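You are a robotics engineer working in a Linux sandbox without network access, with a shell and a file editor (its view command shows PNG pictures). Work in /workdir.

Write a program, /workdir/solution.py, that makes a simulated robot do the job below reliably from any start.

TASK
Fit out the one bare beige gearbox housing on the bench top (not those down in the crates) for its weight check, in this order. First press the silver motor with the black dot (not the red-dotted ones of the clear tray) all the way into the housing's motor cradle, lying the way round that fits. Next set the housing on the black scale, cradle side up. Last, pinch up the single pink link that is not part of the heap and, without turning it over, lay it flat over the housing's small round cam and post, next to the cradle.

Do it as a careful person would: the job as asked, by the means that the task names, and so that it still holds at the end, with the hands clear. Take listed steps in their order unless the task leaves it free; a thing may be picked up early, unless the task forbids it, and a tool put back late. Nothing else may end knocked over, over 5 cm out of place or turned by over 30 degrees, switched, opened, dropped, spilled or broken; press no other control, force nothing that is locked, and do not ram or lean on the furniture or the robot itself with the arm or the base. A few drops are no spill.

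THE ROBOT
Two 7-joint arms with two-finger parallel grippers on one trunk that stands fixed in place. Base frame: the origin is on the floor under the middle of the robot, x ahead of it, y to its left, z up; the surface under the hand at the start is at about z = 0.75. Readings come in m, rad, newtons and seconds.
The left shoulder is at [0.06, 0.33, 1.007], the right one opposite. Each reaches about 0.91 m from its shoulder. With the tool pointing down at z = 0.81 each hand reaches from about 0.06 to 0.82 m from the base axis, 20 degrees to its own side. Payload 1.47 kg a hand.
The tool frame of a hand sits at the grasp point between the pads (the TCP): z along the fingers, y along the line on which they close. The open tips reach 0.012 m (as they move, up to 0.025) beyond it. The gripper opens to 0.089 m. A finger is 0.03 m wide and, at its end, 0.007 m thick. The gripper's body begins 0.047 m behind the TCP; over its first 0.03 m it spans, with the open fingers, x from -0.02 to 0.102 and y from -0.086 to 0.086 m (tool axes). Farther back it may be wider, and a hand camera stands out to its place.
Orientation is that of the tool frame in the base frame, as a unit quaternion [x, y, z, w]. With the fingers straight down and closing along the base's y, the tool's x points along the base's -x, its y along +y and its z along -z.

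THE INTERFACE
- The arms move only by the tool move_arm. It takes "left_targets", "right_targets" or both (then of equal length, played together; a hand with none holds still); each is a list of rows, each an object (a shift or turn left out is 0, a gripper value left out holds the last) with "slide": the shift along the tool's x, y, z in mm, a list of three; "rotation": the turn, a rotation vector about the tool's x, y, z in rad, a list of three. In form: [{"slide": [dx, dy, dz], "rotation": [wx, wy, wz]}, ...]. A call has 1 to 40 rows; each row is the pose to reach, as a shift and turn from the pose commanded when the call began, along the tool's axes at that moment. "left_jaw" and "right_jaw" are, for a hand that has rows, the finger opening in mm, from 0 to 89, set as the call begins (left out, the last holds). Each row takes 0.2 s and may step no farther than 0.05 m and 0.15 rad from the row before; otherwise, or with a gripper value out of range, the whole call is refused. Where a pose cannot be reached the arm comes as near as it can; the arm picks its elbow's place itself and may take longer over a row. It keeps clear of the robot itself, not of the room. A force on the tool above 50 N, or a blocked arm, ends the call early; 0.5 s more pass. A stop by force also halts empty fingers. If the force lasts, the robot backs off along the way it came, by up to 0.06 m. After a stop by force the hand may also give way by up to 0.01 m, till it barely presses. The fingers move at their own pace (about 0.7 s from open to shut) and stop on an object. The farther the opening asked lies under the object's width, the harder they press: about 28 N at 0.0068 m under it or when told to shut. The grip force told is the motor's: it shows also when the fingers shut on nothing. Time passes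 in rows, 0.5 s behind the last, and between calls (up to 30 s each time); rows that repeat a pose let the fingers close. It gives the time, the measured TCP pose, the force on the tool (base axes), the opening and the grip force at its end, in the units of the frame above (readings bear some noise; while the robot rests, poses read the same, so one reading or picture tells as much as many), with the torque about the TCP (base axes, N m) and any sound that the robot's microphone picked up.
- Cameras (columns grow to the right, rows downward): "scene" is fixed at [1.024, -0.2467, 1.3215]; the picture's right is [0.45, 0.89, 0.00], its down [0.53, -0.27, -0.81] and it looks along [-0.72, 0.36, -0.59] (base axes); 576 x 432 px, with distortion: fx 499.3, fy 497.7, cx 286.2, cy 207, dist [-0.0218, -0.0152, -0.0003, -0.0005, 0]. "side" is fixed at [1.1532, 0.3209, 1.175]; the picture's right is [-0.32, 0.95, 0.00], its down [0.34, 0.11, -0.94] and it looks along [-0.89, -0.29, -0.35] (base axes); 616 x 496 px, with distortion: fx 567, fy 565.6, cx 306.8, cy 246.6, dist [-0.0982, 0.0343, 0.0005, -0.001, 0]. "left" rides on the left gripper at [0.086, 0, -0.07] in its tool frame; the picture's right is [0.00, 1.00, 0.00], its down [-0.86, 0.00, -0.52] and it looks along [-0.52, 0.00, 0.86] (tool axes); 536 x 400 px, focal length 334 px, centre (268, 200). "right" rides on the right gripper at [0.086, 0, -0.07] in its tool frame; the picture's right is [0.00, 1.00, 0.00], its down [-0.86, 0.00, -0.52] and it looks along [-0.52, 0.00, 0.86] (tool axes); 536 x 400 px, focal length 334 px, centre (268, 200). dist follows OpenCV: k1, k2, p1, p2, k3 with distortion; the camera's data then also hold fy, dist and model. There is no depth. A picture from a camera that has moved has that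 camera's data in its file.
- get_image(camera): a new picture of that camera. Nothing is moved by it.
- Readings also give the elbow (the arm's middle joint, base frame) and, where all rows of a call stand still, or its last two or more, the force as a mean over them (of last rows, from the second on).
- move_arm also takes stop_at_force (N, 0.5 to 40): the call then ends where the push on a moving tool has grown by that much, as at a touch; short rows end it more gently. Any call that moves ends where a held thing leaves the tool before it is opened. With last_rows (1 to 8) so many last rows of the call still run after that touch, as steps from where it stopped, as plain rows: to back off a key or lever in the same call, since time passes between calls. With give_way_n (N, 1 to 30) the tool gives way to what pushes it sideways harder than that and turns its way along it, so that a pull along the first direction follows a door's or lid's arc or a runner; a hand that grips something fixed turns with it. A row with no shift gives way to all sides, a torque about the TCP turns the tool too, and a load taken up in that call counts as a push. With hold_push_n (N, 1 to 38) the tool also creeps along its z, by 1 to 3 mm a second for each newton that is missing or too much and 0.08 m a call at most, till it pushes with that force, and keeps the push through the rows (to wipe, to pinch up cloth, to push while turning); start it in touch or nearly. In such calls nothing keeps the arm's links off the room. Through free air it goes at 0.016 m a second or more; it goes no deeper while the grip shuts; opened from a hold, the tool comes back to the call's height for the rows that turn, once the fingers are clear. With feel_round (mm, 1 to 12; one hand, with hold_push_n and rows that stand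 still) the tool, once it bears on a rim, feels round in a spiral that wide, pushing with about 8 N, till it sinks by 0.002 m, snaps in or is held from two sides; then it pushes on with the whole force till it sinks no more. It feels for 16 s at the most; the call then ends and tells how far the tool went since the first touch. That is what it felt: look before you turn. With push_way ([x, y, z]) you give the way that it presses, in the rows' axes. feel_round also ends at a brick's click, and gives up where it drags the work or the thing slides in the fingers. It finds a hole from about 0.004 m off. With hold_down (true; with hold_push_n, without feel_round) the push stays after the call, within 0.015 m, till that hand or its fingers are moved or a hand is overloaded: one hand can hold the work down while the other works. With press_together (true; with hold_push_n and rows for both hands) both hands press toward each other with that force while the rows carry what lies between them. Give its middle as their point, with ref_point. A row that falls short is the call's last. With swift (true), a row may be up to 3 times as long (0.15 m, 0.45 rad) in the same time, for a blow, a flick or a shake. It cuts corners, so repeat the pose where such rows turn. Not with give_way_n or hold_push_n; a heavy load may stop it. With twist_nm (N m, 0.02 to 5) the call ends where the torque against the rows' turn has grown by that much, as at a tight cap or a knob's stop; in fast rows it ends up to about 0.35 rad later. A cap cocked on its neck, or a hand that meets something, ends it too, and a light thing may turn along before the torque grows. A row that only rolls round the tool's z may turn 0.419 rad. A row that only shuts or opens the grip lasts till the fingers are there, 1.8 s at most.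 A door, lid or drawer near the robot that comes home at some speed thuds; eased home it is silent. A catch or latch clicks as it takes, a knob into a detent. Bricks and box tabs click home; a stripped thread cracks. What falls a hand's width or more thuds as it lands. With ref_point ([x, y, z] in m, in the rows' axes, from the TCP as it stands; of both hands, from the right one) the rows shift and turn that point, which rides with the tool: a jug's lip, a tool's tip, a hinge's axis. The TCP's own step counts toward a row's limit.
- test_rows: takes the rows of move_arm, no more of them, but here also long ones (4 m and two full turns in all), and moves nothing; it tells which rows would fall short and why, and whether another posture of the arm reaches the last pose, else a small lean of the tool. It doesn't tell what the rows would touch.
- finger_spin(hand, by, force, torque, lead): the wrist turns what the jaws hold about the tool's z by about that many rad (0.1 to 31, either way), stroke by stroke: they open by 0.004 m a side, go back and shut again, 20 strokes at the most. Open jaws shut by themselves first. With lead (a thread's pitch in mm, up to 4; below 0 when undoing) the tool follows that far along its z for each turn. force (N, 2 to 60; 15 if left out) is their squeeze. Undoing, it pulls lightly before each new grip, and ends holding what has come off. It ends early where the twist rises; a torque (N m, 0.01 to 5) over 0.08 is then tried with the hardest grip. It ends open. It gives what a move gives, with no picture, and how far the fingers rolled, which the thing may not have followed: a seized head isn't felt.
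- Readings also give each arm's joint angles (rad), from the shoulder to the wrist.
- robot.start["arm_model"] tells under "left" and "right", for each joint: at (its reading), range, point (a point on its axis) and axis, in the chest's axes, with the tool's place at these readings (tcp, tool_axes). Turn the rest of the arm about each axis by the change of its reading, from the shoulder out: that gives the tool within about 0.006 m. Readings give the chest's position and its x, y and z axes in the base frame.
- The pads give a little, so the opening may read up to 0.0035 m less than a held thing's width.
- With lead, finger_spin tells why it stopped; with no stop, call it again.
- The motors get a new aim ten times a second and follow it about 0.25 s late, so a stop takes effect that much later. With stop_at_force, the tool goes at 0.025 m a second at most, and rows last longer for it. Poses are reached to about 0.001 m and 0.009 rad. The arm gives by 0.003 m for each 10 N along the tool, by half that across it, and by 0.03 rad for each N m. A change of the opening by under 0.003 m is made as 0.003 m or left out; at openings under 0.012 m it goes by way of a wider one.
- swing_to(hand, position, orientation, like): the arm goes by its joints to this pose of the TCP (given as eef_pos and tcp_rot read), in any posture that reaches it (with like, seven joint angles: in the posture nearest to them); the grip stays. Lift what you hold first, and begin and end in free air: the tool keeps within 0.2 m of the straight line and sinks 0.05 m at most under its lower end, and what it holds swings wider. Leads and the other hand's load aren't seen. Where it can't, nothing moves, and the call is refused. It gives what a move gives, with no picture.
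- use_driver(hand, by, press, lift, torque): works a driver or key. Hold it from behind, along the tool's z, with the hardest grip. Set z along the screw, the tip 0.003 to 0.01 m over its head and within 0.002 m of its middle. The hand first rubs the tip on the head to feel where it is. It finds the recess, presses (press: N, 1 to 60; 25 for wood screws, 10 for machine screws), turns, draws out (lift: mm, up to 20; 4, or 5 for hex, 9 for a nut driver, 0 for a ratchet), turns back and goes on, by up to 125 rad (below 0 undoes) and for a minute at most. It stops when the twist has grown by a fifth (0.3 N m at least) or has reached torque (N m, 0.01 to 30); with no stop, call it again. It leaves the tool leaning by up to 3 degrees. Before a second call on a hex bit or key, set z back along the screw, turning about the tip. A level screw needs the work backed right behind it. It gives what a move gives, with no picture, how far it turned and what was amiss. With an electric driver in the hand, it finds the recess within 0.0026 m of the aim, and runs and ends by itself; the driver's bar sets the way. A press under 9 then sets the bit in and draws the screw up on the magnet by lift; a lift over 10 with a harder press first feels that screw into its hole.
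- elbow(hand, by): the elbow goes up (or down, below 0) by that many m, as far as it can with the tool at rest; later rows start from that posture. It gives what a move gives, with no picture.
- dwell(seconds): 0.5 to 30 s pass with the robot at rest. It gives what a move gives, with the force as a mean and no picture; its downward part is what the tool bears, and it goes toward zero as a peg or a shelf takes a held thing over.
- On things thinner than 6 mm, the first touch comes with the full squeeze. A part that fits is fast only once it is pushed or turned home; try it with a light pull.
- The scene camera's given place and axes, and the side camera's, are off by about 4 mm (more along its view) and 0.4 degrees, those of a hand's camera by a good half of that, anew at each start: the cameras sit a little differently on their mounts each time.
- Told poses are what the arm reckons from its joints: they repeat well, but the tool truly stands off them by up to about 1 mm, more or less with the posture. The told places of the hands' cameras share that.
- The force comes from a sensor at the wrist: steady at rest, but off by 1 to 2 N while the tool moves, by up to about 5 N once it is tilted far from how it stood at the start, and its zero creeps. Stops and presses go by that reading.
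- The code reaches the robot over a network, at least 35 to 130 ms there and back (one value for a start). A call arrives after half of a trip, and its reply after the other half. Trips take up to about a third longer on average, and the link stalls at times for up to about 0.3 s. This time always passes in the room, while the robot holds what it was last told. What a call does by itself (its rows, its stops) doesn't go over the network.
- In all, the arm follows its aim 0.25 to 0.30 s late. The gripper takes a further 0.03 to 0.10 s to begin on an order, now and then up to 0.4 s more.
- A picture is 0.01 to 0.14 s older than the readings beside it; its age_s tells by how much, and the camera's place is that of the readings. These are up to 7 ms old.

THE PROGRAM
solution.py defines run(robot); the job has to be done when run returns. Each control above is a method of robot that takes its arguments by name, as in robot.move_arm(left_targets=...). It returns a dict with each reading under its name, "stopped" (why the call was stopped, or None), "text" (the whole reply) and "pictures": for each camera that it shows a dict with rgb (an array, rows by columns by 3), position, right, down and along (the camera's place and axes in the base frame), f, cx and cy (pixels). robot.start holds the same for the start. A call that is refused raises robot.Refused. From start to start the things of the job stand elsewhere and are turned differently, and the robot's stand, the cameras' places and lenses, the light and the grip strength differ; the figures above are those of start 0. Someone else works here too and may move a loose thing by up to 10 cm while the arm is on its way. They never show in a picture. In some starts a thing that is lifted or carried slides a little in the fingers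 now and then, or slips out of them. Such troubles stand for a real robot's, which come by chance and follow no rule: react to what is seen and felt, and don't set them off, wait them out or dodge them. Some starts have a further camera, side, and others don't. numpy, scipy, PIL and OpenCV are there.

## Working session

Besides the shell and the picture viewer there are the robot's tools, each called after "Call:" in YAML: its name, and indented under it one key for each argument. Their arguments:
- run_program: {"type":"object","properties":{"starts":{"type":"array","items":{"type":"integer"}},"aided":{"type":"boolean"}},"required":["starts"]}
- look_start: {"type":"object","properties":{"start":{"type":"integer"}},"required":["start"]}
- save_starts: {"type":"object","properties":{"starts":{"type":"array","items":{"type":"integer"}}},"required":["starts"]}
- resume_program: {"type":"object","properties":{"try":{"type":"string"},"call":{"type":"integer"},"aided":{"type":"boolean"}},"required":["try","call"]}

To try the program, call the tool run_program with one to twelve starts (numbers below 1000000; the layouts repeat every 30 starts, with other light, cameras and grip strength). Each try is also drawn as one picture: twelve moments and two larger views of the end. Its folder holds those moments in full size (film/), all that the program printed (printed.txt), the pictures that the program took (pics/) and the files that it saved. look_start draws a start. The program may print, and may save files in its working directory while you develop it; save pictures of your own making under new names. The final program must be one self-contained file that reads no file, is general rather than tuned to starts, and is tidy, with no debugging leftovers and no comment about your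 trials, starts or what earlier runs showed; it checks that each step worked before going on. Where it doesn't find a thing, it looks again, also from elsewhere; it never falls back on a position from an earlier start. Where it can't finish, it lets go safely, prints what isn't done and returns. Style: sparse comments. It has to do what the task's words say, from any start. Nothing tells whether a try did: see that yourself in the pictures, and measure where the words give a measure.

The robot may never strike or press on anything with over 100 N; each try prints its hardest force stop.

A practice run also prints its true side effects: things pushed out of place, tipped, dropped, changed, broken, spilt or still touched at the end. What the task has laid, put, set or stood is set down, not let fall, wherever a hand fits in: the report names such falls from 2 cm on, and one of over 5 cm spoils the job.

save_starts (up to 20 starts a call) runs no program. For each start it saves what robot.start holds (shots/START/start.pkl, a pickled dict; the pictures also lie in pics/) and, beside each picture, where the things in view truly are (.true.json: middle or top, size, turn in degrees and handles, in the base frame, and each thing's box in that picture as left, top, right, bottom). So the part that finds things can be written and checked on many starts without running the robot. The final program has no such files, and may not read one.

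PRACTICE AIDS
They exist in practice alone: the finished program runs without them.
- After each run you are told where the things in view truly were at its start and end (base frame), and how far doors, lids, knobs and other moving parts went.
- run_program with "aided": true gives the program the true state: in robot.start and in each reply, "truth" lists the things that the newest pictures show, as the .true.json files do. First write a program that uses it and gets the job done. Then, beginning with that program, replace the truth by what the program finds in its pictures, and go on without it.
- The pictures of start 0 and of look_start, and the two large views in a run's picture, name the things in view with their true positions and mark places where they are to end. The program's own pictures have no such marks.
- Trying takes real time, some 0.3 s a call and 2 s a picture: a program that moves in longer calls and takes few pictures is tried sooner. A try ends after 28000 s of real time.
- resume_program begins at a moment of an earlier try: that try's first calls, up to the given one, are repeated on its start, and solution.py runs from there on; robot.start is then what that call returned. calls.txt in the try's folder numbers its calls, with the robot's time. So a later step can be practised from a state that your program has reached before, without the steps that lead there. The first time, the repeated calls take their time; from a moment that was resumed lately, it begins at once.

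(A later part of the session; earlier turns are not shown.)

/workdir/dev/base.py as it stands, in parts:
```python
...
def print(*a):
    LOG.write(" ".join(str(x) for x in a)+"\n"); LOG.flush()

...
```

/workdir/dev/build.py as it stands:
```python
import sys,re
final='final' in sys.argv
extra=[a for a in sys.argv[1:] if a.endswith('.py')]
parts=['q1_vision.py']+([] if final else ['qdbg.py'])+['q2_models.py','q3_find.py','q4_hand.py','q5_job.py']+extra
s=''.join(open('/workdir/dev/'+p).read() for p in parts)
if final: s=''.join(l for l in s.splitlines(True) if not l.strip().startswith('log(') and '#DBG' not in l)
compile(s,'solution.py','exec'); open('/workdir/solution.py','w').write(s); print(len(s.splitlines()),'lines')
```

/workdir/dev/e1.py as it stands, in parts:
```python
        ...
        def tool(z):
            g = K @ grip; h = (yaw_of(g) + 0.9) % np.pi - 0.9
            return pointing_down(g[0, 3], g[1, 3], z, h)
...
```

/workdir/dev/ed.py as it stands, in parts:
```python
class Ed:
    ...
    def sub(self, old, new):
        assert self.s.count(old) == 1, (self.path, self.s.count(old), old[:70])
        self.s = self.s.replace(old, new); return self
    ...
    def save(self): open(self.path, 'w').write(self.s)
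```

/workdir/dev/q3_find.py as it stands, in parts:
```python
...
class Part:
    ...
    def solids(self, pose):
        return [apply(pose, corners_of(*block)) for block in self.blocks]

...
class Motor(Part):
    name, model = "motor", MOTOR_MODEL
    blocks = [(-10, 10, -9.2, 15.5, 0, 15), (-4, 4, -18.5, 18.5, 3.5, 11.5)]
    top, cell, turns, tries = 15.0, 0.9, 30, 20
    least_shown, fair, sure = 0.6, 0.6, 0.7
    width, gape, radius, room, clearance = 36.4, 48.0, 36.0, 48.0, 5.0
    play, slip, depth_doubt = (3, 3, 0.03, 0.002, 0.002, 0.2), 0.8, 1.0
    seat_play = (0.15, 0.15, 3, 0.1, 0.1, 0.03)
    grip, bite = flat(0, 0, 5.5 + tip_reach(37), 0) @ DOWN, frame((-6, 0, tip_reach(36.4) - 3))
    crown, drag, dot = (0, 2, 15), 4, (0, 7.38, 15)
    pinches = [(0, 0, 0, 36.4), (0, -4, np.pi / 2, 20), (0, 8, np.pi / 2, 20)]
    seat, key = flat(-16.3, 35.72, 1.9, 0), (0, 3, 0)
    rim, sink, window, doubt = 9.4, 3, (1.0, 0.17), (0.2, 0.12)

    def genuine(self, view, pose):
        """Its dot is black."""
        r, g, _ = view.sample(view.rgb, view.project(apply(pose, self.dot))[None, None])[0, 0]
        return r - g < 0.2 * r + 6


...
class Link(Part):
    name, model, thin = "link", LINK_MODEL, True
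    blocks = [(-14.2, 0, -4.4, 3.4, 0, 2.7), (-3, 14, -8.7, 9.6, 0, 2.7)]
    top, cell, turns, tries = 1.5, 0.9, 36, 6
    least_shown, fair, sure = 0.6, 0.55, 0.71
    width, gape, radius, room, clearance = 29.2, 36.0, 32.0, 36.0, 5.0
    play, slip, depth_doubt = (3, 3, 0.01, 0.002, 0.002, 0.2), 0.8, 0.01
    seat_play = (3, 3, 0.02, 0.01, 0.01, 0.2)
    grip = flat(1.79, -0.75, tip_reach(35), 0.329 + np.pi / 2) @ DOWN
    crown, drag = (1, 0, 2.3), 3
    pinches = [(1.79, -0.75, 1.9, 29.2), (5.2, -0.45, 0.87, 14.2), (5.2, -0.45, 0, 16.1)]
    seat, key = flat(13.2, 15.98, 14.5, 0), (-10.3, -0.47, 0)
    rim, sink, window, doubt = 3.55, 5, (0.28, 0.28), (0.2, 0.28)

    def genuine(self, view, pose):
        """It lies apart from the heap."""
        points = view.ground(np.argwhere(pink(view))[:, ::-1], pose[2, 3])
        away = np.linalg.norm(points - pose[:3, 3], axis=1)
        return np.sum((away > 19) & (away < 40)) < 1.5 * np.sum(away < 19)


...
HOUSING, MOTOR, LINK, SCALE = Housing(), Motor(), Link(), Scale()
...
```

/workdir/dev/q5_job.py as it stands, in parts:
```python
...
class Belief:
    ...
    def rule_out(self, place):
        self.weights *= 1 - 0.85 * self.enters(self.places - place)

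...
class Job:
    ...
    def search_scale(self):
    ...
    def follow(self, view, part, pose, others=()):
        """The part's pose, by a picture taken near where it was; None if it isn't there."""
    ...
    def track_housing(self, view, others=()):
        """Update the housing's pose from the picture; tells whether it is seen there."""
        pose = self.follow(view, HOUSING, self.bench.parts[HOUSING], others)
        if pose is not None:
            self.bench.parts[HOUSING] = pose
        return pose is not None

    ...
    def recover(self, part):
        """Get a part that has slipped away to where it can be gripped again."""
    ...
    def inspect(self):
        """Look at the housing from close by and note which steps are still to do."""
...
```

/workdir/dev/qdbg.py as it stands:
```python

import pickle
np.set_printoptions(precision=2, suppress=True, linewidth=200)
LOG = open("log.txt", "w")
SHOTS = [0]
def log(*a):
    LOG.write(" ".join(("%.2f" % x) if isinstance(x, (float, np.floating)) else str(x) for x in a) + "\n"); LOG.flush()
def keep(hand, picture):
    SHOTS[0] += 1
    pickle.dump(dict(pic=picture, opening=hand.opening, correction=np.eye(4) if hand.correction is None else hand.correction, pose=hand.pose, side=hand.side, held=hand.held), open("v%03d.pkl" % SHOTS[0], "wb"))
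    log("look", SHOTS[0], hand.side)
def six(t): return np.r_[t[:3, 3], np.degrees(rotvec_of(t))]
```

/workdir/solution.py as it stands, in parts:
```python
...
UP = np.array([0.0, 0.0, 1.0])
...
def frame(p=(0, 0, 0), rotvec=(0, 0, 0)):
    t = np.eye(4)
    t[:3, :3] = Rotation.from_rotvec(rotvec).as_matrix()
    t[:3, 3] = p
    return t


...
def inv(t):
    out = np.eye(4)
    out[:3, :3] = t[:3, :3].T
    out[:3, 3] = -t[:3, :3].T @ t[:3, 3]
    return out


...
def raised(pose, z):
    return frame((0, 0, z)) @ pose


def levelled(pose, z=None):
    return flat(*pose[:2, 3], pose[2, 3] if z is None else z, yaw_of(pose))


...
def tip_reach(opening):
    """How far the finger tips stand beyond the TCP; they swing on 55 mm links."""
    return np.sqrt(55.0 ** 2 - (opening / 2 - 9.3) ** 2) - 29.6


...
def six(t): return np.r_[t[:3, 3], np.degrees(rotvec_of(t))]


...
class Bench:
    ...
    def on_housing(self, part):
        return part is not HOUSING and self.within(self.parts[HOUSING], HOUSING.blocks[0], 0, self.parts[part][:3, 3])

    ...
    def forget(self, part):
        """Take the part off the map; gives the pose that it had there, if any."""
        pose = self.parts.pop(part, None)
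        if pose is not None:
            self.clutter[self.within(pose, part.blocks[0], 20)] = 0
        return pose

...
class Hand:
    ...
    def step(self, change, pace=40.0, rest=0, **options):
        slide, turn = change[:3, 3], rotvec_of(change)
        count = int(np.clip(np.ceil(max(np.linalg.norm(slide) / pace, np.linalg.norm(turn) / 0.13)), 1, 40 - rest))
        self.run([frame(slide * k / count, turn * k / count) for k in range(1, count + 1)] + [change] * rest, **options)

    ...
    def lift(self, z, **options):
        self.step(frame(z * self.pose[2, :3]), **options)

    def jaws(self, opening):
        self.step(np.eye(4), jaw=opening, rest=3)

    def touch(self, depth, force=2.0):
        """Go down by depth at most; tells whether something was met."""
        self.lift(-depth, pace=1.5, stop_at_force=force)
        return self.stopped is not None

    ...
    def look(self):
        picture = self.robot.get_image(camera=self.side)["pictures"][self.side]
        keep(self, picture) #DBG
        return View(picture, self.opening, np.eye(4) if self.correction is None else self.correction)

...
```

Call:
resume_program:
  try: "044_start100"
  call: 55

```text
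start 100: the program ran to its end; ended at 116 s after 70 calls; force stops 0; side effects: none; picture: runs/050_start100/film.png
truly, at the start (base frame, m): bare housing middle [0.314, 0.194, 0.761], turned -66.0 degrees; parts scale pan top [0.577, -0.07, 0.768], turned 90.0 degrees; crank link middle [0.439, 0.04, 0.752], turned -23.0 degrees; cam and post top [0.334, 0.187, 0.765], turned -66.0 degrees; rubber stamp middle [0.65, -0.22, 0.789], turned -180.0 degrees; parts scale middle [0.595, -0.07, 0.759], turned 90.0 degrees; parts scale tare button middle [0.681, -0.015, 0.769], slid to -0.0 (shut 0.0, open 0.002); contact arm middle [0.806, -0.1, 0.826], turned to 100.0 degrees (shut -4.0, open 100.0); ink pad middle [0.575, -0.325, 0.758], turned 90.0 degrees; reject dish middle [0.54, 0.135, 0.762], turned 90.0 degrees; marker pen middle [0.61, 0.13, 0.759], turned 102.0 degrees; piece counter middle [0.75, 0.015, 0.759], turned 90.0 degrees; count key middle [0.768, 0.006, 0.768], slid to -0.0 (shut 0.0, open 0.002); black-dotted motor middle [0.443, 0.08, 0.757], turned 90.0 degrees; zero key middle [0.768, 0.03, 0.768], slid to -0.0 (shut 0.0, open 0.002); motor tester plug middle [0.75, -0.4, 0.802], turned 90.0 degrees
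truly, at the end (base frame, m): bare housing middle [0.321, 0.117, 0.761], turned -60.0 degrees; parts scale pan top [0.577, -0.07, 0.768], turned 90.0 degrees; crank link middle [0.439, 0.04, 0.752], turned -23.0 degrees; cam and post top [0.342, 0.112, 0.765], turned -60.0 degrees; black-dotted motor middle [0.345, 0.148, 0.766], turned -64.0 degrees; reject dish middle [0.54, 0.135, 0.762], turned 90.0 degrees; marker pen middle [0.61, 0.13, 0.759], turned 102.0 degrees; parts scale middle [0.595, -0.07, 0.759], turned 90.0 degrees; ink pad middle [0.575, -0.325, 0.758], turned 90.0 degrees; parts scale tare button middle [0.681, -0.015, 0.769], slid to -0.0 (shut 0.0, open 0.002); toy motor middle [0.726, 0.132, 0.772], turned 93.0 degrees; toy motor middle [0.727, 0.107, 0.772], turned 92.0 degrees; toy motor middle [0.725, 0.156, 0.772], turned 91.0 degrees; toy motor middle [0.725, 0.182, 0.772], turned 92.0 degrees; rubber stamp middle [0.65, -0.22, 0.789], turned -180.0 degrees; motor tester plug middle [0.75, -0.4, 0.802], turned 90.0 degrees
truly, parts that move: parts scale tare button slides from 0 (shut) to 2 (open) mm: -0 at the start, -0 to -0 on the way, -0 at the end; contact arm turns from -4 (shut) to 100 (open) degrees: 100 at the start, 100 to 100 on the way, 100 at the end; count key slides from 0 (shut) to 2 (open) mm: -0 at the start, -0 to -0 on the way, -0 at the end; zero key slides from 0 (shut) to 2 (open) mm: -0 at the start, -0 to -0 on the way, -0 at the end
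now [ 1.39 -0.09  7.32 -0.74  0.23 -1.11] [321.15 115.89 749.52  -0.03  -0.   -61.7 ] 0.93 0.0
lifted [ 1.41 -0.09  8.4  -0.68  0.24 -1.11] [321.23 116.05 749.3   -0.08   0.04 -61.71] 0.93 -0.1
lifted [ 1.5  -0.05  9.45 -0.61  0.34 -1.21] [321.2  116.09 749.39  -0.21  -0.02 -61.59] 0.94 0.0
lifted [ 1.51 -0.04 10.36 -0.66  0.26 -1.18] [321.27 115.96 749.44  -0.11   0.03 -61.64] 0.94 0.0
lifted [ 1.57 -0.02 11.41 -0.63  0.33 -1.19] [321.02 115.99 749.45  -0.18  -0.01 -61.62] 0.91 0.0
inserted [ 1.44 -0.07  7.42 -1.2  -0.08 -1.29] [320.5  116.21 749.48  -0.13  -0.04 -60.49] 0.9 0.0
touched [ 1.46 -0.04  7.31 -1.19 -0.11 -1.6 ] [320.81 116.02 749.51  -0.12   0.   -60.18] 0.94 0.4
free fit [ 1.25  0.15  5.49  4.15 -3.13 -3.9 ] 0.88920754 [321.   115.96 749.57  -0.1    0.02 -60.19]
```

```bash
cd /workdir/runs; grep -h "RES ins " 049_*/log.txt; echo; grep -h "RES ins " 050_*/log.txt
```

```text
RES ins [ 1.75  0.13 12.35] aim [0. 0.] turn 1.38 push 0.00 
RES ins [-0.6   0.16 11.95] aim [0. 0.] turn 0.03 push -0.10 
RES ins [ 0.09 -0.06 11.73] aim [0. 0.] turn -0.28 push 0.40 
RES ins [-0.01 -0.02 11.78] aim [0. 0.] turn -0.07 push 0.30 
RES ins [-0.04 -0.02 10.6 ] aim [0. 0.] turn -0.25 push 0.30 
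RES ins [-0.04 -0.04  9.65] aim [0. 0.] turn -0.16 push 0.20 
RES ins [-0.11 -0.06  8.49] aim [0. 0.] turn -0.24 push 0.10 
RES ins [-0.22 -0.15  7.27] aim [0. 0.] turn -0.25 push 0.20 

RES ins [ 1.57 -0.05 11.28] aim [0. 0.] turn 1.05 push 0.00 
RES ins [ 0.26  0.42 11.32] aim [0. 0.] turn 0.13 push -0.20 
RES ins [-0.48 -0.3  11.86] aim [0. 0.] turn 0.02 push -0.10 
RES ins [ 0.3   0.25 12.2 ] aim [0. 0.] turn 0.05 push 0.10 
RES ins [-0.08  0.06 11.85] aim [0. 0.] turn 0.09 push 0.00 
RES ins [-0.17  0.07 10.65] aim [0. 0.] turn 0.01 push 0.00 
RES ins [-0.06  0.13  9.8 ] aim [0. 0.] turn 0.25 push 0.10 
RES ins [-0.08  0.14  9.8 ] aim [0. 0.] turn 0.12 push 0.20 
RES ins [-0.12  0.22  9.4 ] aim [0. 0.] turn 0.09 push 2.60 CAUGHT
RES ins [-0.14  0.26 10.26] aim [ 0.  -0.1] turn 0.22 push -0.10 
RES ins [-0.18 -0.62 10.23] aim [ 0.  -0.1] turn 0.29 push 0.00 
RES ins [ 0.32 -0.06 10.36] aim [ 0.  -0.1] turn 0.39 push -0.10 
RES ins [ 0.35 -0.11  9.27] aim [ 0.  -0.1] turn 0.52 push 0.00 
RES ins [0.53 0.06 9.4 ] aim [ 0.  -0.1] turn 0.47 push 3.00 CAUGHT
RES ins [ 0.56  0.08 10.33] aim [ 0.  -0.1] turn 0.44 push 0.00 
RES ins [-0.85  0.27 10.22] aim [ 0.  -0.1] turn 0.31 push 0.00 
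RES ins [ 0.27 -0.07 10.31] aim [ 0.  -0.1] turn 0.52 push -0.20 
RES ins [ 0.41 -0.26  9.8 ] aim [ 0.  -0.1] turn 0.92 push -0.30 
RES ins [ 0.03 -0.25  9.71] aim [ 0.  -0.1] turn 0.85 push -0.10 
RES ins [-0.13  0.11  9.68] aim [ 0.  -0.1] turn 0.73 push -0.30 
RES ins [-0.14 -0.04  9.6 ] aim [ 0.  -0.1] turn 0.79 push -0.40 
RES ins [0.01 0.06 9.47] aim [ 0.  -0.1] turn 1.03 push 2.40 CAUGHT
RES ins [-0.26 -0.25 10.19] aim [ 0.  -0.2] turn 1.10 push -0.20 
RES ins [-0.09 -0.07  9.38] aim [ 0.  -0.2] turn 1.02 push 0.30 
RES ins [0.65 0.   8.26] aim [ 0.  -0.2] turn 1.66 push 0.10 
RES ins [ 1.29 -0.06  7.16] aim [ 0.  -0.2] turn 2.14 push 0.00 
```

```bash
cd /workdir/dev; python - <<'E'
import glob,re,numpy as np
num=lambda s:[float(x) for x in re.findall(r'-?\d+\.?\d*',s)]
res={'motor':[], 'link':[]}; jit={'motor':[], 'link':[]}
for d in sorted(glob.glob('../runs/03[5679]_*')+glob.glob('../runs/043_*')):
    cur=None;ins=[]
    for l in open(d+'/log.txt'):
        if l.startswith('RES picked'): cur=l.split()[2]; ins=[]
        if l.startswith('RES ins '): ins.append(num(l)+['CAUGHT' in l])
        if l.startswith('RES seated? motor') and ins:
            a=np.array(ins); rim={'motor':9.4,'link':3.55}[cur]
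            if a[-1,2]<rim-1.5:
                k=np.nonzero(a[:,2]>rim-0.3)[0][-1]
                dx=a[k+1:,:2]-a[k,:2]
                res[cur].append((*dx[np.abs(dx[:,0]).argmax()],a[k,5],len(a),a[:,7].sum()))
                jit[cur]+=list(np.diff(a[k:,5]))
            ins=[]
for k,v in res.items():
    v=np.array(v); print(k,len(v),'|dx| sorted top',np.sort(np.abs(v[:,0]))[-6:].round(2),'|dy|',np.sort(np.abs(v[:,1]))[-6:].round(2),'turn sd',v[:,2].std().round(2),'jitter',np.std(jit[k]).round(2),'steps',v[:,3].mean().round(1),v[:,3].max(),'catches',v[:,4].mean().round(2))
E
grep -n "def insert" -A66 q5_job.py; grep -n "def take_off" -A32 q5_job.py
```

```text
motor 55 |dx| sorted top [0.24 0.26 0.29 0.35 0.97 1.09] |dy| [0.17 0.17 0.18 0.2  0.31 0.44] turn sd 0.29 jitter 0.14 steps 12.7 47.0 catches 0.8
link 54 |dx| sorted top [0.25 0.26 0.26 0.27 0.32 0.42] |dy| [0.21 0.3  0.35 0.35 0.36 0.41] turn sd 0.34 jitter 0.34 steps 23.7 68.0 catches 1.98
330:    def insert(self, hand):
331-        """Lower the held part into its seat, steering by sight and trying again where it catches."""
332-        part, key = hand.part, np.array(hand.part.key)
333-        belief, depth_errors = Belief(part), []
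334-        aim, steered, free, idle = belief.aim(), 0, True, hand.push
335-        for _ in range(120):
336-            view = hand.look()
337-            pose = hand.check_hold(view)
338-            if not self.track_housing(view, part.solids(pose)):
339-                raise Trouble("the housing has been moved")
340-            seat = self.bench.parts[HOUSING] @ part.seat
341-            offset = apply(inv(seat) @ pose, key) - key
342-            # Errors of depth lie along the line of sight; they show when the part catches on the rim.
343-            ray = apply(inv(seat), view.camera[:3, 3]) - key - offset
344-            caught = hand.push > idle + 1.2 and abs(offset[2] - part.rim) < 1.5
345-            if caught:
346-                depth_errors.append(offset[2] - part.rim)
347-            offset -= ray / ray[2] * np.median([0.0] + 2 * depth_errors)
348-            miss = np.r_[aim - offset[:2], 0]
349-            turn = wrap(yaw_of(seat) - yaw_of(pose))
350-            log("RES ins", offset, "aim", aim, "turn", np.degrees(turn), "push", hand.push - idle, "CAUGHT" if caught else "")
351-            if offset[2] < part.rim - 1.5:
352-                return
353-            free = not caught and (free or offset[2] > part.rim + 0.5)
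354-            lined_up = np.linalg.norm(miss[:2] / part.window) <= 0.55 and abs(turn) <= 0.022
355-            if caught:
356-                belief.rule_out(offset[:2] - ray[:2] / ray[2] * (offset[2] - part.rim))
357-                aim, steered = belief.aim(), 0
358-                hand.lift(1 + round((hand.push - idle) / 2.5))
359-            elif hand.push > idle + 3:
360-                raise Trouble("something is in the way of the %s" % part.name)
361-            elif not free:
362-                hand.lift(1)
363-            elif np.linalg.norm(miss) > 3 or offset[2] > part.rim + 3:
364-                height = part.rim + 1.3 if np.linalg.norm(miss) < 3 else offset[2]
365-                if np.linalg.norm(miss) > 15:
366-                    self.carry(hand, seat)
367-                else:
368-                    hand.step(inv(view.tool) @ seat @ frame((*aim, height)) @ inv(inv(view.tool) @ pose), pace=5)
369-            elif steered < 5 and offset[2] > part.rim + 0.25 and not lined_up:
370-                self.steer(hand, view.tool, apply(pose, key), seat[:3, :3] @ miss, turn)
371-                steered += 1
372-            else:
373-                hand.lift(-1)
374-        raise Trouble("the %s doesn't go in" % part.name)
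375-
376-    @staticmethod
377-    def steer(hand, tool, point, shift, turn):
378-        """Move point by shift. The arm moves in steps of 1 mm, so less than that is done by leaning the tool."""
379-        lever = point[2] - tool[2, 3]
380-        lean = -lever * tool[:3, 2] * (1, 1, 0)
381-        if np.linalg.norm(shift + lean) > 1.0 or abs(turn) > 0.022:
382-            upright = pointing_down(*tool[:3, 3], yaw_of(tool))
383-            about = point - lean
384-            hand.step(inv(tool) @ frame(point + shift) @ flat(0, 0, 0, turn) @ frame(-about) @ upright)
385-        else:
386-            hand.step(frame(rotvec=tool[:3, :3].T @ np.cross(UP, shift) / lever))
387-
388-    def seated(self, view, part, housing):
389-        """The part's pose relative to its seat, or None if it isn't seen there."""
390-        seat = housing @ part.seat
391-        pose, share = part.fit(view, seat, part.seat_play, (6, 4, 2.5, 1.5, 1.5))
392-        log("RES seated?", part.name, six(inv(seat) @ pose), share)
393-        return inv(seat) @ pose if share > part.fair else None
394-
395-    def inspect(self):
396-        """Look at the housing from close by and note which steps are still to do."""
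233:    def take_off(self, part, attempt):
234-        """Pinch a part that stands on end or lies on the housing where the fingers get lowest, and lay it down."""
235-        pose = self.bench.parts[part]
236-        hand = self.call_on(pose)
237-        options = []
238-        for x, y, heading, width in part.pinches:
239-            tips = hand.easiest(pointing_down(*apply(pose, (x, y, part.top / 2)), yaw_of(pose) + heading))
240-            floor = max(self.bench.floor(tips, (-16, 16, s * width / 2, s * (width / 2 + 12))) for s in (-1, 1))
241-            options.append((max(floor + 0.5, tips[2, 3] - 5), tips, width))
242-        z, tips, width = sorted(options, key=lambda option: option[0])[(0, 0, 1, 0, -1)[attempt % 5]]
243-        log("RES take off", part.name, six(inv(self.bench.parts[HOUSING]) @ pose), np.array([o[0] for o in options]), width)
244-        tips[2, 3] = z + tip_reach(width) + 25
245-        hand.go(tips, jaw=width + 9)
246-        hand.touch(25)
247-        hand.jaws(6)
248-        log("RES pinched", hand.opening, hand.squeeze, hand.pose[2, 3] - tip_reach(width) - z)
249-        if hand.squeeze < 5:
250-            hand.jaws(width + 9)
251-            hand.lift(25, pace=10)
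252-            return
253-        hand.part, hand.held = part, inv(hand.pose) @ levelled(self.bench.forget(part), z - part.top)
254-        hand.lift(10, pace=3)
255-        if part is STANDING or isinstance(part, Motor) and hand.opening < width - 12:
256-            self.roll_off(hand)
257-        else:
258-            self.set_down(hand, self.bench.free_spot(pose, part, [hand]))
259-
260-    def roll_motor(self):
261-        """Roll a tumbled motor on towards its underside, holding it by its ends."""
262-        pose = self.bench.parts[TUMBLED]
263-        # Keeping to one hand keeps the rolls going the same way round.
264-        hand = self.call_on(pose, next((hand for hand in self.hands if hand.reaches(pose[:3, 3])), None))
265-        tips = hand.easiest(pointing_down(*pose[:2, 3], TABLE + 30.5, yaw_of(pose)))
```

```bash
cd /workdir/dev; mkdir -p old4; cp q*.py old4/; cp ../runs/044_start106/solution.py old4/final_044.py; cat ed.py; python - <<'E'
from ed import Ed
e=Ed('q5_job.py')
e.sub('''        hand.jaws(6)
        log("RES pinched", hand.opening, hand.squeeze, hand.pose[2, 3] - tip_reach(width) - z)
        if hand.squeeze < 5:
            hand.jaws(width + 9)
            hand.lift(25, pace=10)
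            return
        hand.part, hand.held = part, inv(hand.pose) @ levelled(self.bench.forget(part), z - part.top)
        hand.lift(10, pace=3)
''','''        hand.jaws(6)
        log("RES pinched", hand.opening, hand.squeeze, hand.pose[2, 3] - tip_reach(width) - z)
        held = inv(hand.pose) @ levelled(pose, z - part.top)
        if hand.squeeze < 5 or not self.lift_clear(hand, part):
            hand.jaws(width + 9)
            hand.lift(25, pace=10)
            return
        hand.part, hand.held = part, held
        self.bench.forget(part)
''')
e.sub('''    def roll_motor(self):
''','''    def lift_clear(self, hand, part):
        """Lift the pinched part; where it is jammed and the housing comes along, lower it again."""
        pose = self.bench.parts[part]
        watched = self.bench.on_housing(part) and self.track_housing(hand.look(), part.solids(pose))
        housing = self.bench.parts[HOUSING]
        hand.lift(10, pace=3)
        if watched:
            seen = self.follow(hand.look(), HOUSING, housing, part.solids(raised(pose, 10)))
            log("RES lifted", six(housing), None if seen is None else six(inv(pose) @ seen @ inv(housing) @ pose))
            if seen is None or np.linalg.norm((seen @ inv(housing) @ pose - pose)[:3, 3]) > 4:
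                hand.touch(10)
                return False
        return True

    def roll_motor(self):
''')
e.sub('''        aim, steered, free, idle = belief.aim(), 0, True, hand.push
''','''        aim, entry, steered, free, idle = belief.aim(), np.zeros(2), 0, True, hand.push
''')
e.sub('''            if offset[2] < part.rim - 1.5:
                return
            free = not caught and (free or offset[2] > part.rim + 0.5)
            lined_up = np.linalg.norm(miss[:2] / part.window) <= 0.55 and abs(turn) <= 0.022
            if caught:
                belief.rule_out(offset[:2] - ray[:2] / ray[2] * (offset[2] - part.rim))
                aim, steered = belief.aim(), 0
''','''            if caught or offset[2] > part.rim - 0.3:
                entry = offset[:2] - caught * ray[:2] / ray[2] * (offset[2] - part.rim)
            elif free and abs(offset[0] - entry[0]) > 0.6:
                # It shoves the housing aside as it goes in, and would jam.
                caught = True
                log("RES SHOVED")  
            elif free and offset[2] < part.rim - 1.5:
                return
            free = not caught and (free or offset[2] > part.rim + 0.5)
            lined_up = np.linalg.norm(miss[:2] / part.window) <= 0.55 and abs(turn) <= part.skew
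            if caught:
                belief.rule_out(entry)
                aim, steered = belief.aim(), 0
'''.replace('")  \n','")\n'))
e.sub('''            hand.step(frame(rotvec=tool[:3, :3].T @ np.cross(UP, shift) / lever))
''','''            rest = shift - turn * np.cross(UP, point - tool[:3, 3])
            hand.step(frame(rotvec=tool[:3, :3].T @ (np.cross(UP, rest) / lever + turn * UP)))
''')
e.save()
e=Ed('q3_find.py')
e.sub("rim, sink, window, doubt = 9.4, 3, (1.0, 0.17), (0.2, 0.12)","rim, sink, window, doubt, skew = 9.4, 3, (1.0, 0.17), (0.2, 0.12), 0.007")
e.sub("rim, sink, window, doubt = 3.55, 5, (0.28, 0.28), (0.2, 0.28)","rim, sink, window, doubt, skew = 3.55, 5, (0.28, 0.28), (0.2, 0.28), 0.022")
e.save()
E
python build.py x9.py
```

```text
class Ed:
    def __init__(self, path): self.path, self.s = path, open(path).read()
    def sub(self, old, new):
        assert self.s.count(old) == 1, (self.path, self.s.count(old), old[:70])
        self.s = self.s.replace(old, new); return self
    def between(self, a, b, new):
        i = self.s.index(a); j = self.s.index(b, i)
        self.s = self.s[:i] + new + self.s[j:]; return self
    def save(self): open(self.path, 'w').write(self.s)
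1500 lines
```

Call:
resume_program:
  try: "044_start100"
  call: 55

```text
start 100: the program ran to its end; ended at 126 s after 92 calls; force stops 0; side effects: none; picture: runs/051_start100/film.png
truly, at the start (base frame, m): bare housing middle [0.314, 0.194, 0.761], turned -66.0 degrees; parts scale pan top [0.577, -0.07, 0.768], turned 90.0 degrees; crank link middle [0.439, 0.04, 0.752], turned -23.0 degrees; cam and post top [0.334, 0.187, 0.765], turned -66.0 degrees; rubber stamp middle [0.65, -0.22, 0.789], turned -180.0 degrees; parts scale middle [0.595, -0.07, 0.759], turned 90.0 degrees; parts scale tare button middle [0.681, -0.015, 0.769], slid to -0.0 (shut 0.0, open 0.002); contact arm middle [0.806, -0.1, 0.826], turned to 100.0 degrees (shut -4.0, open 100.0); ink pad middle [0.575, -0.325, 0.758], turned 90.0 degrees; reject dish middle [0.54, 0.135, 0.762], turned 90.0 degrees; marker pen middle [0.61, 0.13, 0.759], turned 102.0 degrees; piece counter middle [0.75, 0.015, 0.759], turned 90.0 degrees; count key middle [0.768, 0.006, 0.768], slid to -0.0 (shut 0.0, open 0.002); black-dotted motor middle [0.443, 0.08, 0.757], turned 90.0 degrees; zero key middle [0.768, 0.03, 0.768], slid to -0.0 (shut 0.0, open 0.002); motor tester plug middle [0.75, -0.4, 0.802], turned 90.0 degrees
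truly, at the end (base frame, m): bare housing middle [0.322, 0.118, 0.761], turned -60.0 degrees; parts scale pan top [0.577, -0.07, 0.768], turned 90.0 degrees; crank link middle [0.439, 0.04, 0.752], turned -23.0 degrees; cam and post top [0.342, 0.113, 0.765], turned -60.0 degrees; black-dotted motor middle [0.345, 0.15, 0.761], turned -60.0 degrees; reject dish middle [0.54, 0.135, 0.762], turned 90.0 degrees; marker pen middle [0.61, 0.13, 0.759], turned 102.0 degrees; parts scale middle [0.595, -0.07, 0.759], turned 90.0 degrees; ink pad middle [0.575, -0.325, 0.758], turned 90.0 degrees; parts scale tare button middle [0.681, -0.015, 0.769], slid to -0.0 (shut 0.0, open 0.002); toy motor middle [0.726, 0.132, 0.772], turned 93.0 degrees; toy motor middle [0.727, 0.107, 0.772], turned 92.0 degrees; toy motor middle [0.725, 0.156, 0.772], turned 91.0 degrees; toy motor middle [0.725, 0.182, 0.772], turned 92.0 degrees; rubber stamp middle [0.65, -0.22, 0.789], turned -180.0 degrees; motor tester plug middle [0.75, -0.4, 0.802], turned 90.0 degrees
truly, parts that move: parts scale tare button slides from 0 (shut) to 2 (open) mm: -0 at the start, -0 to -0 on the way, -0 at the end; contact arm turns from -4 (shut) to 100 (open) degrees: 100 at the start, 100 to 100 on the way, 100 at the end; count key slides from 0 (shut) to 2 (open) mm: -0 at the start, -0 to -0 on the way, -0 at the end; zero key slides from 0 (shut) to 2 (open) mm: -0 at the start, -0 to -0 on the way, -0 at the end
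now [ 1.41 -0.08  7.36 -0.73  0.24 -1.15] [321.15 115.88 749.52  -0.04   0.   -61.68] 0.92 0.0
lifted [ 1.45 -0.07  8.45 -0.66  0.23 -1.15] [321.21 116.16 749.28  -0.09   0.06 -61.7 ] 0.93 -0.1
lifted [ 1.51 -0.05  9.46 -0.62  0.32 -1.24] [321.2  116.09 749.41  -0.2   -0.01 -61.59] 0.93 0.0
lifted [ 1.54 -0.04 10.39 -0.65  0.24 -1.21] [321.26 115.97 749.44  -0.11   0.06 -61.64] 0.94 -0.1
lifted [ 1.58 -0.02 11.45 -0.62  0.35 -1.21] [321.03 115.98 749.44  -0.19  -0.03 -61.62] 0.92 0.0
inserted [-0.52 -0.37  6.8  -0.45 -0.08  0.34] [320.74 117.15 749.24  -0.08   0.03 -60.35] 0.93 -0.1
touched [-0.51 -0.33  5.98 -0.41  0.06  0.2 ] [321.29 116.95 749.51  -0.18  -0.09 -60.17] 0.92 0.7
free fit [-0.13 -0.23  0.64  0.05  0.42  0.94] 0.9015958 [321.26 117.21 749.48  -0.08   0.02 -60.23]
```

```bash
cd /workdir/runs; grep -h "RES ins \|SHOVED" 051_*/log.txt; cd ../dev; cat > x10.py <<'E'


def run(robot):
    job = Job(robot)
    job.search_scale()
    job.inspect()
    job.bench.parts[MOTOR] = job.bench.parts[HOUSING] @ MOTOR.seat
    job.recover(MOTOR)
    job.inspect()
    print(job.motor_in, job.undone)
E
python build.py x10.py
```

```text
RES ins [ 1.64 -0.04 11.32] aim [0. 0.] turn 1.11 push 0.00 
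RES ins [ 0.2   0.36 11.29] aim [0. 0.] turn -0.19 push -0.10 
RES ins [-0.45 -0.28 11.34] aim [0. 0.] turn -0.19 push 0.00 
RES ins [ 0.11  0.07 11.45] aim [0. 0.] turn 0.00 push 0.10 
RES ins [ 0.05  0.04 10.27] aim [0. 0.] turn 0.04 push 0.10 
RES ins [ 0.07 -0.02  9.32] aim [0. 0.] turn 0.10 push 0.10 
RES ins [0.07 0.03 9.32] aim [0. 0.] turn 0.11 push 0.00 
RES ins [ 1.21 -0.05  7.94] aim [0. 0.] turn 0.68 push 0.00 
RES SHOVED
RES ins [1.36 0.02 9.07] aim [ 0.  -0.1] turn 0.74 push 0.10 
RES ins [ 1.48  0.05 10.09] aim [ 0.  -0.1] turn 0.75 push -0.10 
RES ins [0.08 0.31 9.94] aim [ 0.  -0.1] turn 0.17 push 0.10 
RES ins [-0.09 -0.3   9.79] aim [ 0.  -0.1] turn 0.29 push 0.00 
RES ins [-0.08 -0.21  9.69] aim [ 0.  -0.1] turn -0.24 push 0.10 
RES ins [-0.07 -0.2   9.7 ] aim [ 0.  -0.1] turn -0.26 push 0.10 
RES ins [-0.08 -0.04  9.68] aim [ 0.  -0.1] turn 0.23 push 0.00 
RES ins [0.56 0.02 9.4 ] aim [ 0.  -0.1] turn 0.30 push 1.30 CAUGHT
RES ins [ 0.44 -0.03 10.63] aim [ 0.  -0.2] turn 0.30 push 0.00 
RES ins [ 0.15 -0.17 10.45] aim [ 0.  -0.2] turn -0.08 push 0.10 
RES ins [ 0.29 -0.12  9.63] aim [ 0.  -0.2] turn -0.08 push 0.00 
RES ins [0.74 0.01 9.22] aim [ 0.  -0.2] turn 0.03 push 1.90 CAUGHT
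RES ins [ 0.27 -0.24 11.26] aim [-0.1 -0.2] turn 0.22 push -0.20 
RES ins [ 0.59 -0.24  9.71] aim [-0.1 -0.2] turn 0.44 push 0.10 
RES ins [0.11 0.04 9.71] aim [-0.1 -0.2] turn 0.20 push 0.10 
RES ins [-0.32  0.09  9.73] aim [-0.1 -0.2] turn -0.22 push 0.10 
RES ins [0.12 0.06 9.68] aim [-0.1 -0.2] turn 0.38 push 0.00 
RES ins [-0.17 -0.58  9.79] aim [-0.1 -0.2] turn -0.49 push 1.50 CAUGHT
RES ins [-0.23 -0.45 11.92] aim [-0.1 -0.2] turn -0.38 push -0.20 
RES ins [-0.11 -0.42 11.74] aim [-0.1 -0.2] turn 0.18 push -0.20 
RES ins [-0.13  0.04 11.83] aim [-0.1 -0.2] turn 0.03 push 0.00 
RES ins [-0.15 -0.15 11.75] aim [-0.1 -0.2] turn 0.04 push -0.10 
RES ins [ 0.03 -0.   11.51] aim [-0.1 -0.2] turn 0.11 push -0.10 
RES ins [-0.02 -0.25 11.41] aim [-0.1 -0.2] turn 0.04 push -0.30 
RES ins [-0.09 -0.31 10.25] aim [-0.1 -0.2] turn 0.14 push 0.00 
RES ins [-0.15 -0.27 10.23] aim [-0.1 -0.2] turn -0.40 push 0.10 
RES ins [-0.18 -0.32  9.09] aim [-0.1 -0.2] turn -0.37 push -0.10 
RES ins [-0.23 -0.39  8.09] aim [-0.1 -0.2] turn -0.45 push -0.10 
RES ins [-0.33 -0.39  6.95] aim [-0.1 -0.2] turn -0.50 push -0.10 
1471 lines
```

Call:
resume_program:
  try: "044_start106"
  call: 73

```text
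start 106: the program crashed; ended at 517 s after 236 calls; force stops 0; side effects: none; picture: runs/052_start106/film.png
truly, at the start (base frame, m): bare housing middle [0.318, 0.12, 0.761], turned 56.0 degrees; parts scale pan top [0.577, -0.17, 0.768], turned 90.0 degrees; crank link middle [0.395, -0.132, 0.752], turned -164.0 degrees; cam and post top [0.313, 0.141, 0.765], turned 56.0 degrees; parts scale middle [0.595, -0.17, 0.759], turned 90.0 degrees; rubber stamp middle [0.65, -0.32, 0.789], turned -180.0 degrees; parts scale tare button middle [0.681, -0.115, 0.769], slid to -0.0 (shut 0.0, open 0.002); black-dotted motor middle [0.443, -0.02, 0.757], turned 90.0 degrees; reject dish middle [0.54, 0.035, 0.762], turned 90.0 degrees; marker pen middle [0.61, 0.03, 0.759], turned 102.0 degrees; contact arm middle [0.806, -0.2, 0.826], turned to 100.0 degrees (shut -4.0, open 100.0); ink pad middle [0.575, -0.425, 0.758], turned 90.0 degrees; piece counter middle [0.75, -0.085, 0.759], turned 90.0 degrees; count key middle [0.768, -0.094, 0.768], slid to -0.0 (shut 0.0, open 0.002); zero key middle [0.768, -0.07, 0.768], slid to -0.0 (shut 0.0, open 0.002); toy motor middle [0.727, 0.007, 0.772], turned 92.0 degrees
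truly, at the end (base frame, m): bare housing middle [0.366, -0.056, 0.761], turned 55.0 degrees; parts scale pan top [0.577, -0.17, 0.768], turned 90.0 degrees; crank link middle [0.395, -0.132, 0.752], turned -164.0 degrees; cam and post top [0.361, -0.035, 0.765], turned 55.0 degrees; black-dotted motor middle [0.328, -0.047, 0.766], turned 51.0 degrees; reject dish middle [0.54, 0.035, 0.762], turned 90.0 degrees; marker pen middle [0.61, 0.03, 0.759], turned 102.0 degrees; parts scale middle [0.595, -0.17, 0.759], turned 90.0 degrees; parts scale tare button middle [0.681, -0.115, 0.769], slid to -0.0 (shut 0.0, open 0.002); toy motor middle [0.727, 0.007, 0.772], turned 92.0 degrees; toy motor middle [0.726, 0.032, 0.772], turned 93.0 degrees; toy motor middle [0.725, 0.056, 0.772], turned 91.0 degrees; rubber stamp middle [0.65, -0.32, 0.789], turned -180.0 degrees; piece counter middle [0.75, -0.085, 0.759], turned 90.0 degrees; zero key middle [0.768, -0.07, 0.768], slid to -0.0 (shut 0.0, open 0.002); count key middle [0.768, -0.094, 0.768], slid to -0.0 (shut 0.0, open 0.002)
truly, parts that move: parts scale tare button slides from 0 (shut) to 2 (open) mm: -0 at the start, -0 to -0 on the way, -0 at the end; contact arm turns from -4 (shut) to 100 (open) degrees: 100 at the start, 100 to 100 on the way, 100 at the end; count key slides from 0 (shut) to 2 (open) mm: -0 at the start, -0 to -0 on the way, -0 at the end; zero key slides from 0 (shut) to 2 (open) mm: -0 at the start, -0 to -0 on the way, -0 at the end
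Traceback (most recent call last):
  File "solution.py", line 1469, in run
    job.recover(MOTOR)
    ~~~~~~~~~~~^^^^^^^
  File "solution.py", line 1269, in recover
    raise Stuck("the %s can't be got at" % part.name)
<run_path>.Stuck: the motor can't be got at
```

Call:
resume_program:
  try: "044_start100"
  call: 60

```text
start 100: the program ran to its end; ended at 255 s after 104 calls; force stops 0; side effects: none; picture: runs/053_start100/film.png
truly, at the start (base frame, m): bare housing middle [0.314, 0.194, 0.761], turned -66.0 degrees; parts scale pan top [0.577, -0.07, 0.768], turned 90.0 degrees; crank link middle [0.439, 0.04, 0.752], turned -23.0 degrees; cam and post top [0.334, 0.187, 0.765], turned -66.0 degrees; rubber stamp middle [0.65, -0.22, 0.789], turned -180.0 degrees; parts scale middle [0.595, -0.07, 0.759], turned 90.0 degrees; parts scale tare button middle [0.681, -0.015, 0.769], slid to -0.0 (shut 0.0, open 0.002); contact arm middle [0.806, -0.1, 0.826], turned to 100.0 degrees (shut -4.0, open 100.0); ink pad middle [0.575, -0.325, 0.758], turned 90.0 degrees; reject dish middle [0.54, 0.135, 0.762], turned 90.0 degrees; marker pen middle [0.61, 0.13, 0.759], turned 102.0 degrees; piece counter middle [0.75, 0.015, 0.759], turned 90.0 degrees; count key middle [0.768, 0.006, 0.768], slid to -0.0 (shut 0.0, open 0.002); black-dotted motor middle [0.443, 0.08, 0.757], turned 90.0 degrees; zero key middle [0.768, 0.03, 0.768], slid to -0.0 (shut 0.0, open 0.002); motor tester plug middle [0.75, -0.4, 0.802], turned 90.0 degrees
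truly, at the end (base frame, m): bare housing middle [0.309, 0.103, 0.761], turned -65.0 degrees; parts scale pan top [0.577, -0.07, 0.768], turned 90.0 degrees; crank link middle [0.439, 0.04, 0.752], turned -23.0 degrees; cam and post top [0.329, 0.096, 0.765], turned -65.0 degrees; black-dotted motor middle [0.311, 0.172, 0.757], turned -69.0 degrees; reject dish middle [0.54, 0.135, 0.762], turned 90.0 degrees; marker pen middle [0.61, 0.13, 0.759], turned 102.0 degrees; parts scale middle [0.595, -0.07, 0.759], turned 90.0 degrees; ink pad middle [0.575, -0.325, 0.758], turned 90.0 degrees; parts scale tare button middle [0.681, -0.015, 0.769], slid to -0.0 (shut 0.0, open 0.002); rubber stamp middle [0.65, -0.22, 0.789], turned -180.0 degrees; toy motor middle [0.727, 0.107, 0.772], turned 92.0 degrees; toy motor middle [0.726, 0.132, 0.772], turned 93.0 degrees; toy motor middle [0.725, 0.156, 0.772], turned 91.0 degrees; toy motor middle [0.725, 0.182, 0.772], turned 92.0 degrees; motor tester plug middle [0.75, -0.4, 0.802], turned 90.0 degrees
truly, parts that move: parts scale tare button slides from 0 (shut) to 2 (open) mm: -0 at the start, -0 to -0 on the way, -0 at the end; contact arm turns from -4 (shut) to 100 (open) degrees: 100 at the start, 100 to 100 on the way, 100 at the end; count key slides from 0 (shut) to 2 (open) mm: -0 at the start, -0 to -0 on the way, -0 at the end; zero key slides from 0 (shut) to 2 (open) mm: -0 at the start, -0 to -0 on the way, -0 at the end
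False ['press the motor into its cradle', 'set the housing on the scale', 'lay the link over the cam and post']
```

```bash
cd /workdir/runs; for d in 052_* 053_*; do echo $d; grep -h "RES" $d/log.txt | grep -v "seated? link"; done
```

```text
052_start106
RES calibrated right [-2.4  -0.41 -2.   -0.04 -0.    0.16] 0.90
RES scale [ 577.33 -170.81  751.18    0.01    0.07   -0.07]
RES calibrated left [ 0.61 -0.11  0.4  -0.05  0.05 -0.  ] 0.89
RES found Housing [317.32 118.54 750.     0.     0.    57.35] 0.02
RES seated? motor [ 0.    0.01  2.76  2.74  0.82 -1.05] 0.25
RES inspect [317.6  119.11 749.03   0.04   0.04  57.32] dict_values([False, np.False_, False])
RES found Motor [279.84 124.51 759.99  -0.    -0.    53.74] 0.00
RES seated? motor [-0.01  0.03  4.49  8.17  2.08 -3.43] 0.43
RES inspect [317.71 119.46 748.67   0.07   0.03  57.34] dict_values([False, np.False_, False])
RES take off motor [-16.18  34.63  11.28  -0.07  -0.    -3.6 ] [762.67 768.72 768.72] 36.40
RES pinched 28.10 28.00 3.56
RES unwound left [420.   329.8  970.   179.89  -0.18   0.  ] [ 0.01 -0.37 -0.01  2.4   0.    1.11  0.  ]
RES found Motor [308.63  44.92 760.82  -0.    -0.    54.43] 0.00
RES seated? motor [-0.02  0.08  3.8   8.26  1.71 -1.55] 0.37
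RES inspect [346.56  39.97 748.94   0.04   0.04  56.93] dict_values([False, np.False_, False])
RES take off motor [-16.55  34.5   11.85  -0.05  -0.02  -2.5 ] [763.32 768.99 768.99] 36.40
RES pinched 28.10 27.80 3.31
RES lifted [353.02  36.62 748.25   0.03   0.05  57.21] [ 0.74  2.3   7.62  0.08 -0.06 -0.83]
RES found Motor [313.62  41.97 760.53  -0.    -0.    54.63] 0.00
RES seated? motor [ 0.02  0.01  6.41  8.29  1.52 -1.62] 0.85
RES inspect [351.34  37.35 749.01   0.07   0.06  56.84] dict_values([np.False_, np.False_, False])
RES take off motor [-16.77  34.12  11.46  -0.09  -0.02  -2.2 ] [763.03 769.06 769.06] 20
RES pinched 6.00 0.00 4.24
RES found Motor [303.47  25.15 760.77  -0.     0.    54.97] 0.00
RES seated? motor [ 0.01  0.01  2.72  3.15  1.8  -0.36] 0.25
RES inspect [341.38  19.76 749.13   0.02   0.04  57.64] dict_values([False, np.False_, False])
RES take off motor [-15.74  34.92  11.61  -0.03  -0.03  -2.67] [763.27 769.18 769.18] 36.40
RES pinched 28.30 28.30 2.96
RES found Motor [310.01 -37.17 761.77  -0.    -0.    55.88] 0.00
RES seated? motor [ 0.03  0.03  6.25  7.62  1.69 -1.52] 0.86
RES inspect [347.8  -41.99 751.11   0.05   0.01  57.94] dict_values([np.False_, np.False_, False])
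RES take off motor [-15.97  34.59  10.65  -0.04   0.02  -2.07] [765.11 771.16 771.16] 20
RES pinched 6.00 0.10 2.75
RES found Motor [313.06 -32.48 762.91  -0.    -0.    49.91] 0.00
RES seated? motor [-0.04  0.06  5.18  5.95  2.24 -5.32] 0.43
RES inspect [351.06 -39.41 750.84   0.03  -0.    55.87] dict_values([False, np.False_, False])
RES take off motor [-15.58  35.35  12.07  -0.02   0.01  -5.95] [765.41 770.89 770.89] 36.40
RES pinched 28.10 27.70 2.91
RES lifted [355.   -41.88 751.09  -0.02  -0.01  55.37] [-1.57 -0.31  7.57  0.09 -0.07 -0.18]
RES found Motor [316.08 -35.78 763.21  -0.     0.    49.86] 0.00
RES seated? motor [-0.03  0.04  5.05  7.54  2.92 -4.49] 0.46
RES inspect [354.05 -43.81 750.16   0.04   0.01  54.69] dict_values([False, np.False_, False])
RES take off motor [-15.39  35.64  13.03  -0.04   0.01  -4.82] [765.71 770.21 770.21] 36.40
RES pinched 28.10 27.60 2.01
RES lifted [357.15 -45.25 751.24  -0.02  -0.01  54.43] [-0.83  0.06  7.41  0.06 -0.04 -0.35]
RES found Motor [318.59 -37.6  763.65  -0.    -0.    49.47] 0.00
RES seated? motor [-0.    0.    3.09  2.88  1.67 -0.91] 0.24
RES inspect [356.21 -46.23 750.25   0.04   0.01  53.83] dict_values([False, np.False_, False])
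RES take off motor [-15.23  35.47  13.37  -0.04   0.01  -4.37] [766.15 770.3  770.3 ] 20
RES pinched 6.00 0.10 2.80
RES found Motor [313.78 -43.43 762.88  -0.    -0.    53.28] 0.00
RES seated? motor [ 0.01  0.03  6.72 12.42  4.03 -4.35] 0.59
RES inspect [351.83 -49.66 750.48   0.04   0.01  57.61] dict_values([False, np.False_, False])
RES take off motor [-15.12  35.48  12.39  -0.04   0.    -4.33] [765.38 770.53 770.53] 36.40
RES pinched 28.10 27.90 2.04
RES lifted [356.75 -51.91 751.1   -0.04  -0.01  57.45] None
RES found Motor [317.62 -46.01 763.48  -0.    -0.    53.15] 0.00
RES seated? motor [-0.01  0.05  6.15 12.4   3.88 -3.56] 0.54
RES inspect [355.7  -52.21 750.61   0.03   0.04  56.88] dict_values([False, np.False_, False])
RES take off motor [-15.62  35.29  12.83  -0.05  -0.02  -3.73] [765.98 770.66 770.66] 20
RES pinched 6.00 0.10 2.84
RES found Motor [320.57 -43.29 763.43  -0.    -0.    50.91] 0.00
RES seated? motor [-0.01  0.01  3.74  0.85  0.25 -1.87] 0.24
RES inspect [358.9  -49.65 750.38   0.04   0.03  56.85] dict_values([False, np.False_, False])
RES take off motor [-15.64  35.58  13.02  -0.05  -0.01  -5.93] [765.93 770.43 770.43] 36.40
RES pinched 28.10 28.30 1.29
RES lifted [363.41 -52.41 750.3   -0.03  -0.    56.41] [-1.73 -0.03  8.5   0.06 -0.04 -0.15]
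RES found Motor [324.6  -45.98 762.71   0.    -0.    50.85] 0.00
RES seated? motor [-0.01  0.01  3.02  1.47  0.74 -1.55] 0.24
RES inspect [362.68 -52.56 750.5    0.04   0.02  56.  ] dict_values([False, np.False_, False])
RES take off motor [-15.83  35.26  12.18  -0.04  -0.01  -5.16] [765.21 770.55 770.55] 36.40
RES pinched 28.10 28.30 1.91
RES lifted [366.55 -54.89 750.41  -0.04  -0.    55.72] [-1.03 -0.23  8.58  0.09 -0.08 -0.17]
053_start100
RES calibrated right [ 1.47 -1.24 -0.7  -0.05  0.19  0.16] 1.00
RES scale [575.99 -69.85 750.74  -0.01   0.02   0.04]
RES calibrated left [ 0.    0.84 -4.38  0.21  0.12 -0.21] 1.00
RES found Housing [320.93 115.14 750.     0.     0.   -61.54] 0.00
RES seated? motor [ 0.   -0.01  4.38 -3.16  1.86 -2.56] 0.28
RES inspect [321.12 115.68 749.07  -0.09   0.04 -61.53] dict_values([False, np.False_, False])
RES found Motor [344.32 146.48 759.68  -0.     0.   -66.02] 0.00
RES seated? motor [-0.   -0.01  4.24 -2.99  1.87 -2.48] 0.29
RES inspect [321.57 115.77 749.5   -0.12   0.   -61.58] dict_values([False, np.False_, False])
RES take off motor [-16.17  34.61  10.26   0.1    0.06  -4.44] [763.5  769.55 769.55] 36.40
RES pinched 28.10 27.40 2.92
RES lifted [319.14 112.35 749.2   -0.01  -0.02 -61.46] None
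RES found Motor [339.28 144.05 759.87  -0.     0.   -65.2 ] 0.00
RES seated? motor [ 0.   -0.01  2.88 -2.98  1.24 -1.29] 0.21
RES inspect [316.17 113.9  749.27  -0.13   0.04 -62.31] dict_values([False, np.False_, False])
RES take off motor [-15.95  34.45  10.68   0.12   0.04  -2.89] [763.27 769.32 769.32] 36.40
RES pinched 28.10 28.20 3.15
RES lifted [313.33 110.36 749.18  -0.02   0.01 -62.  ] None
RES found Motor [334.29 141.47 759.78  -0.     0.   -64.55] 0.00
RES seated? motor [-0.01 -0.    1.87 -1.21 -2.08  2.4 ] 0.14
RES inspect [311.48 111.33 749.51  -0.11   0.02 -62.34] dict_values([False, np.False_, False])
RES take off motor [-16.1   34.18  10.34   0.1    0.04  -2.21] [763.51 769.56 769.56] 20
RES pinched 5.70 0.00 3.55
RES found Motor [340.11 132.65 764.66  -0.     0.01 -69.66] 0.01
RES seated? motor [-0.02 -0.03  4.36 -3.71  3.15 -1.52] 0.29
RES inspect [315.57 103.81 749.41  -0.12   0.03 -65.71] dict_values([False, np.False_, False])
RES take off motor [-16.19  34.2   15.33   0.11   0.05  -3.94] [767.16 769.46 769.46] 36.40
RES pinched 28.40 28.10 0.17
RES lifted [309.93 101.64 749.04  -0.02  -0.01 -65.76] [-0.39 -0.9   1.06 -0.07  0.18  0.28]
RES found Motor [310.27 170.76 750.     0.     0.   -68.78] 0.00
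RES seated? motor [-0.   -0.03 -4.13 10.32 -1.9   1.69] 0.25
RES inspect [308.69 101.16 749.37  -0.15   0.06 -65.23] dict_values([False, np.False_, False])
```

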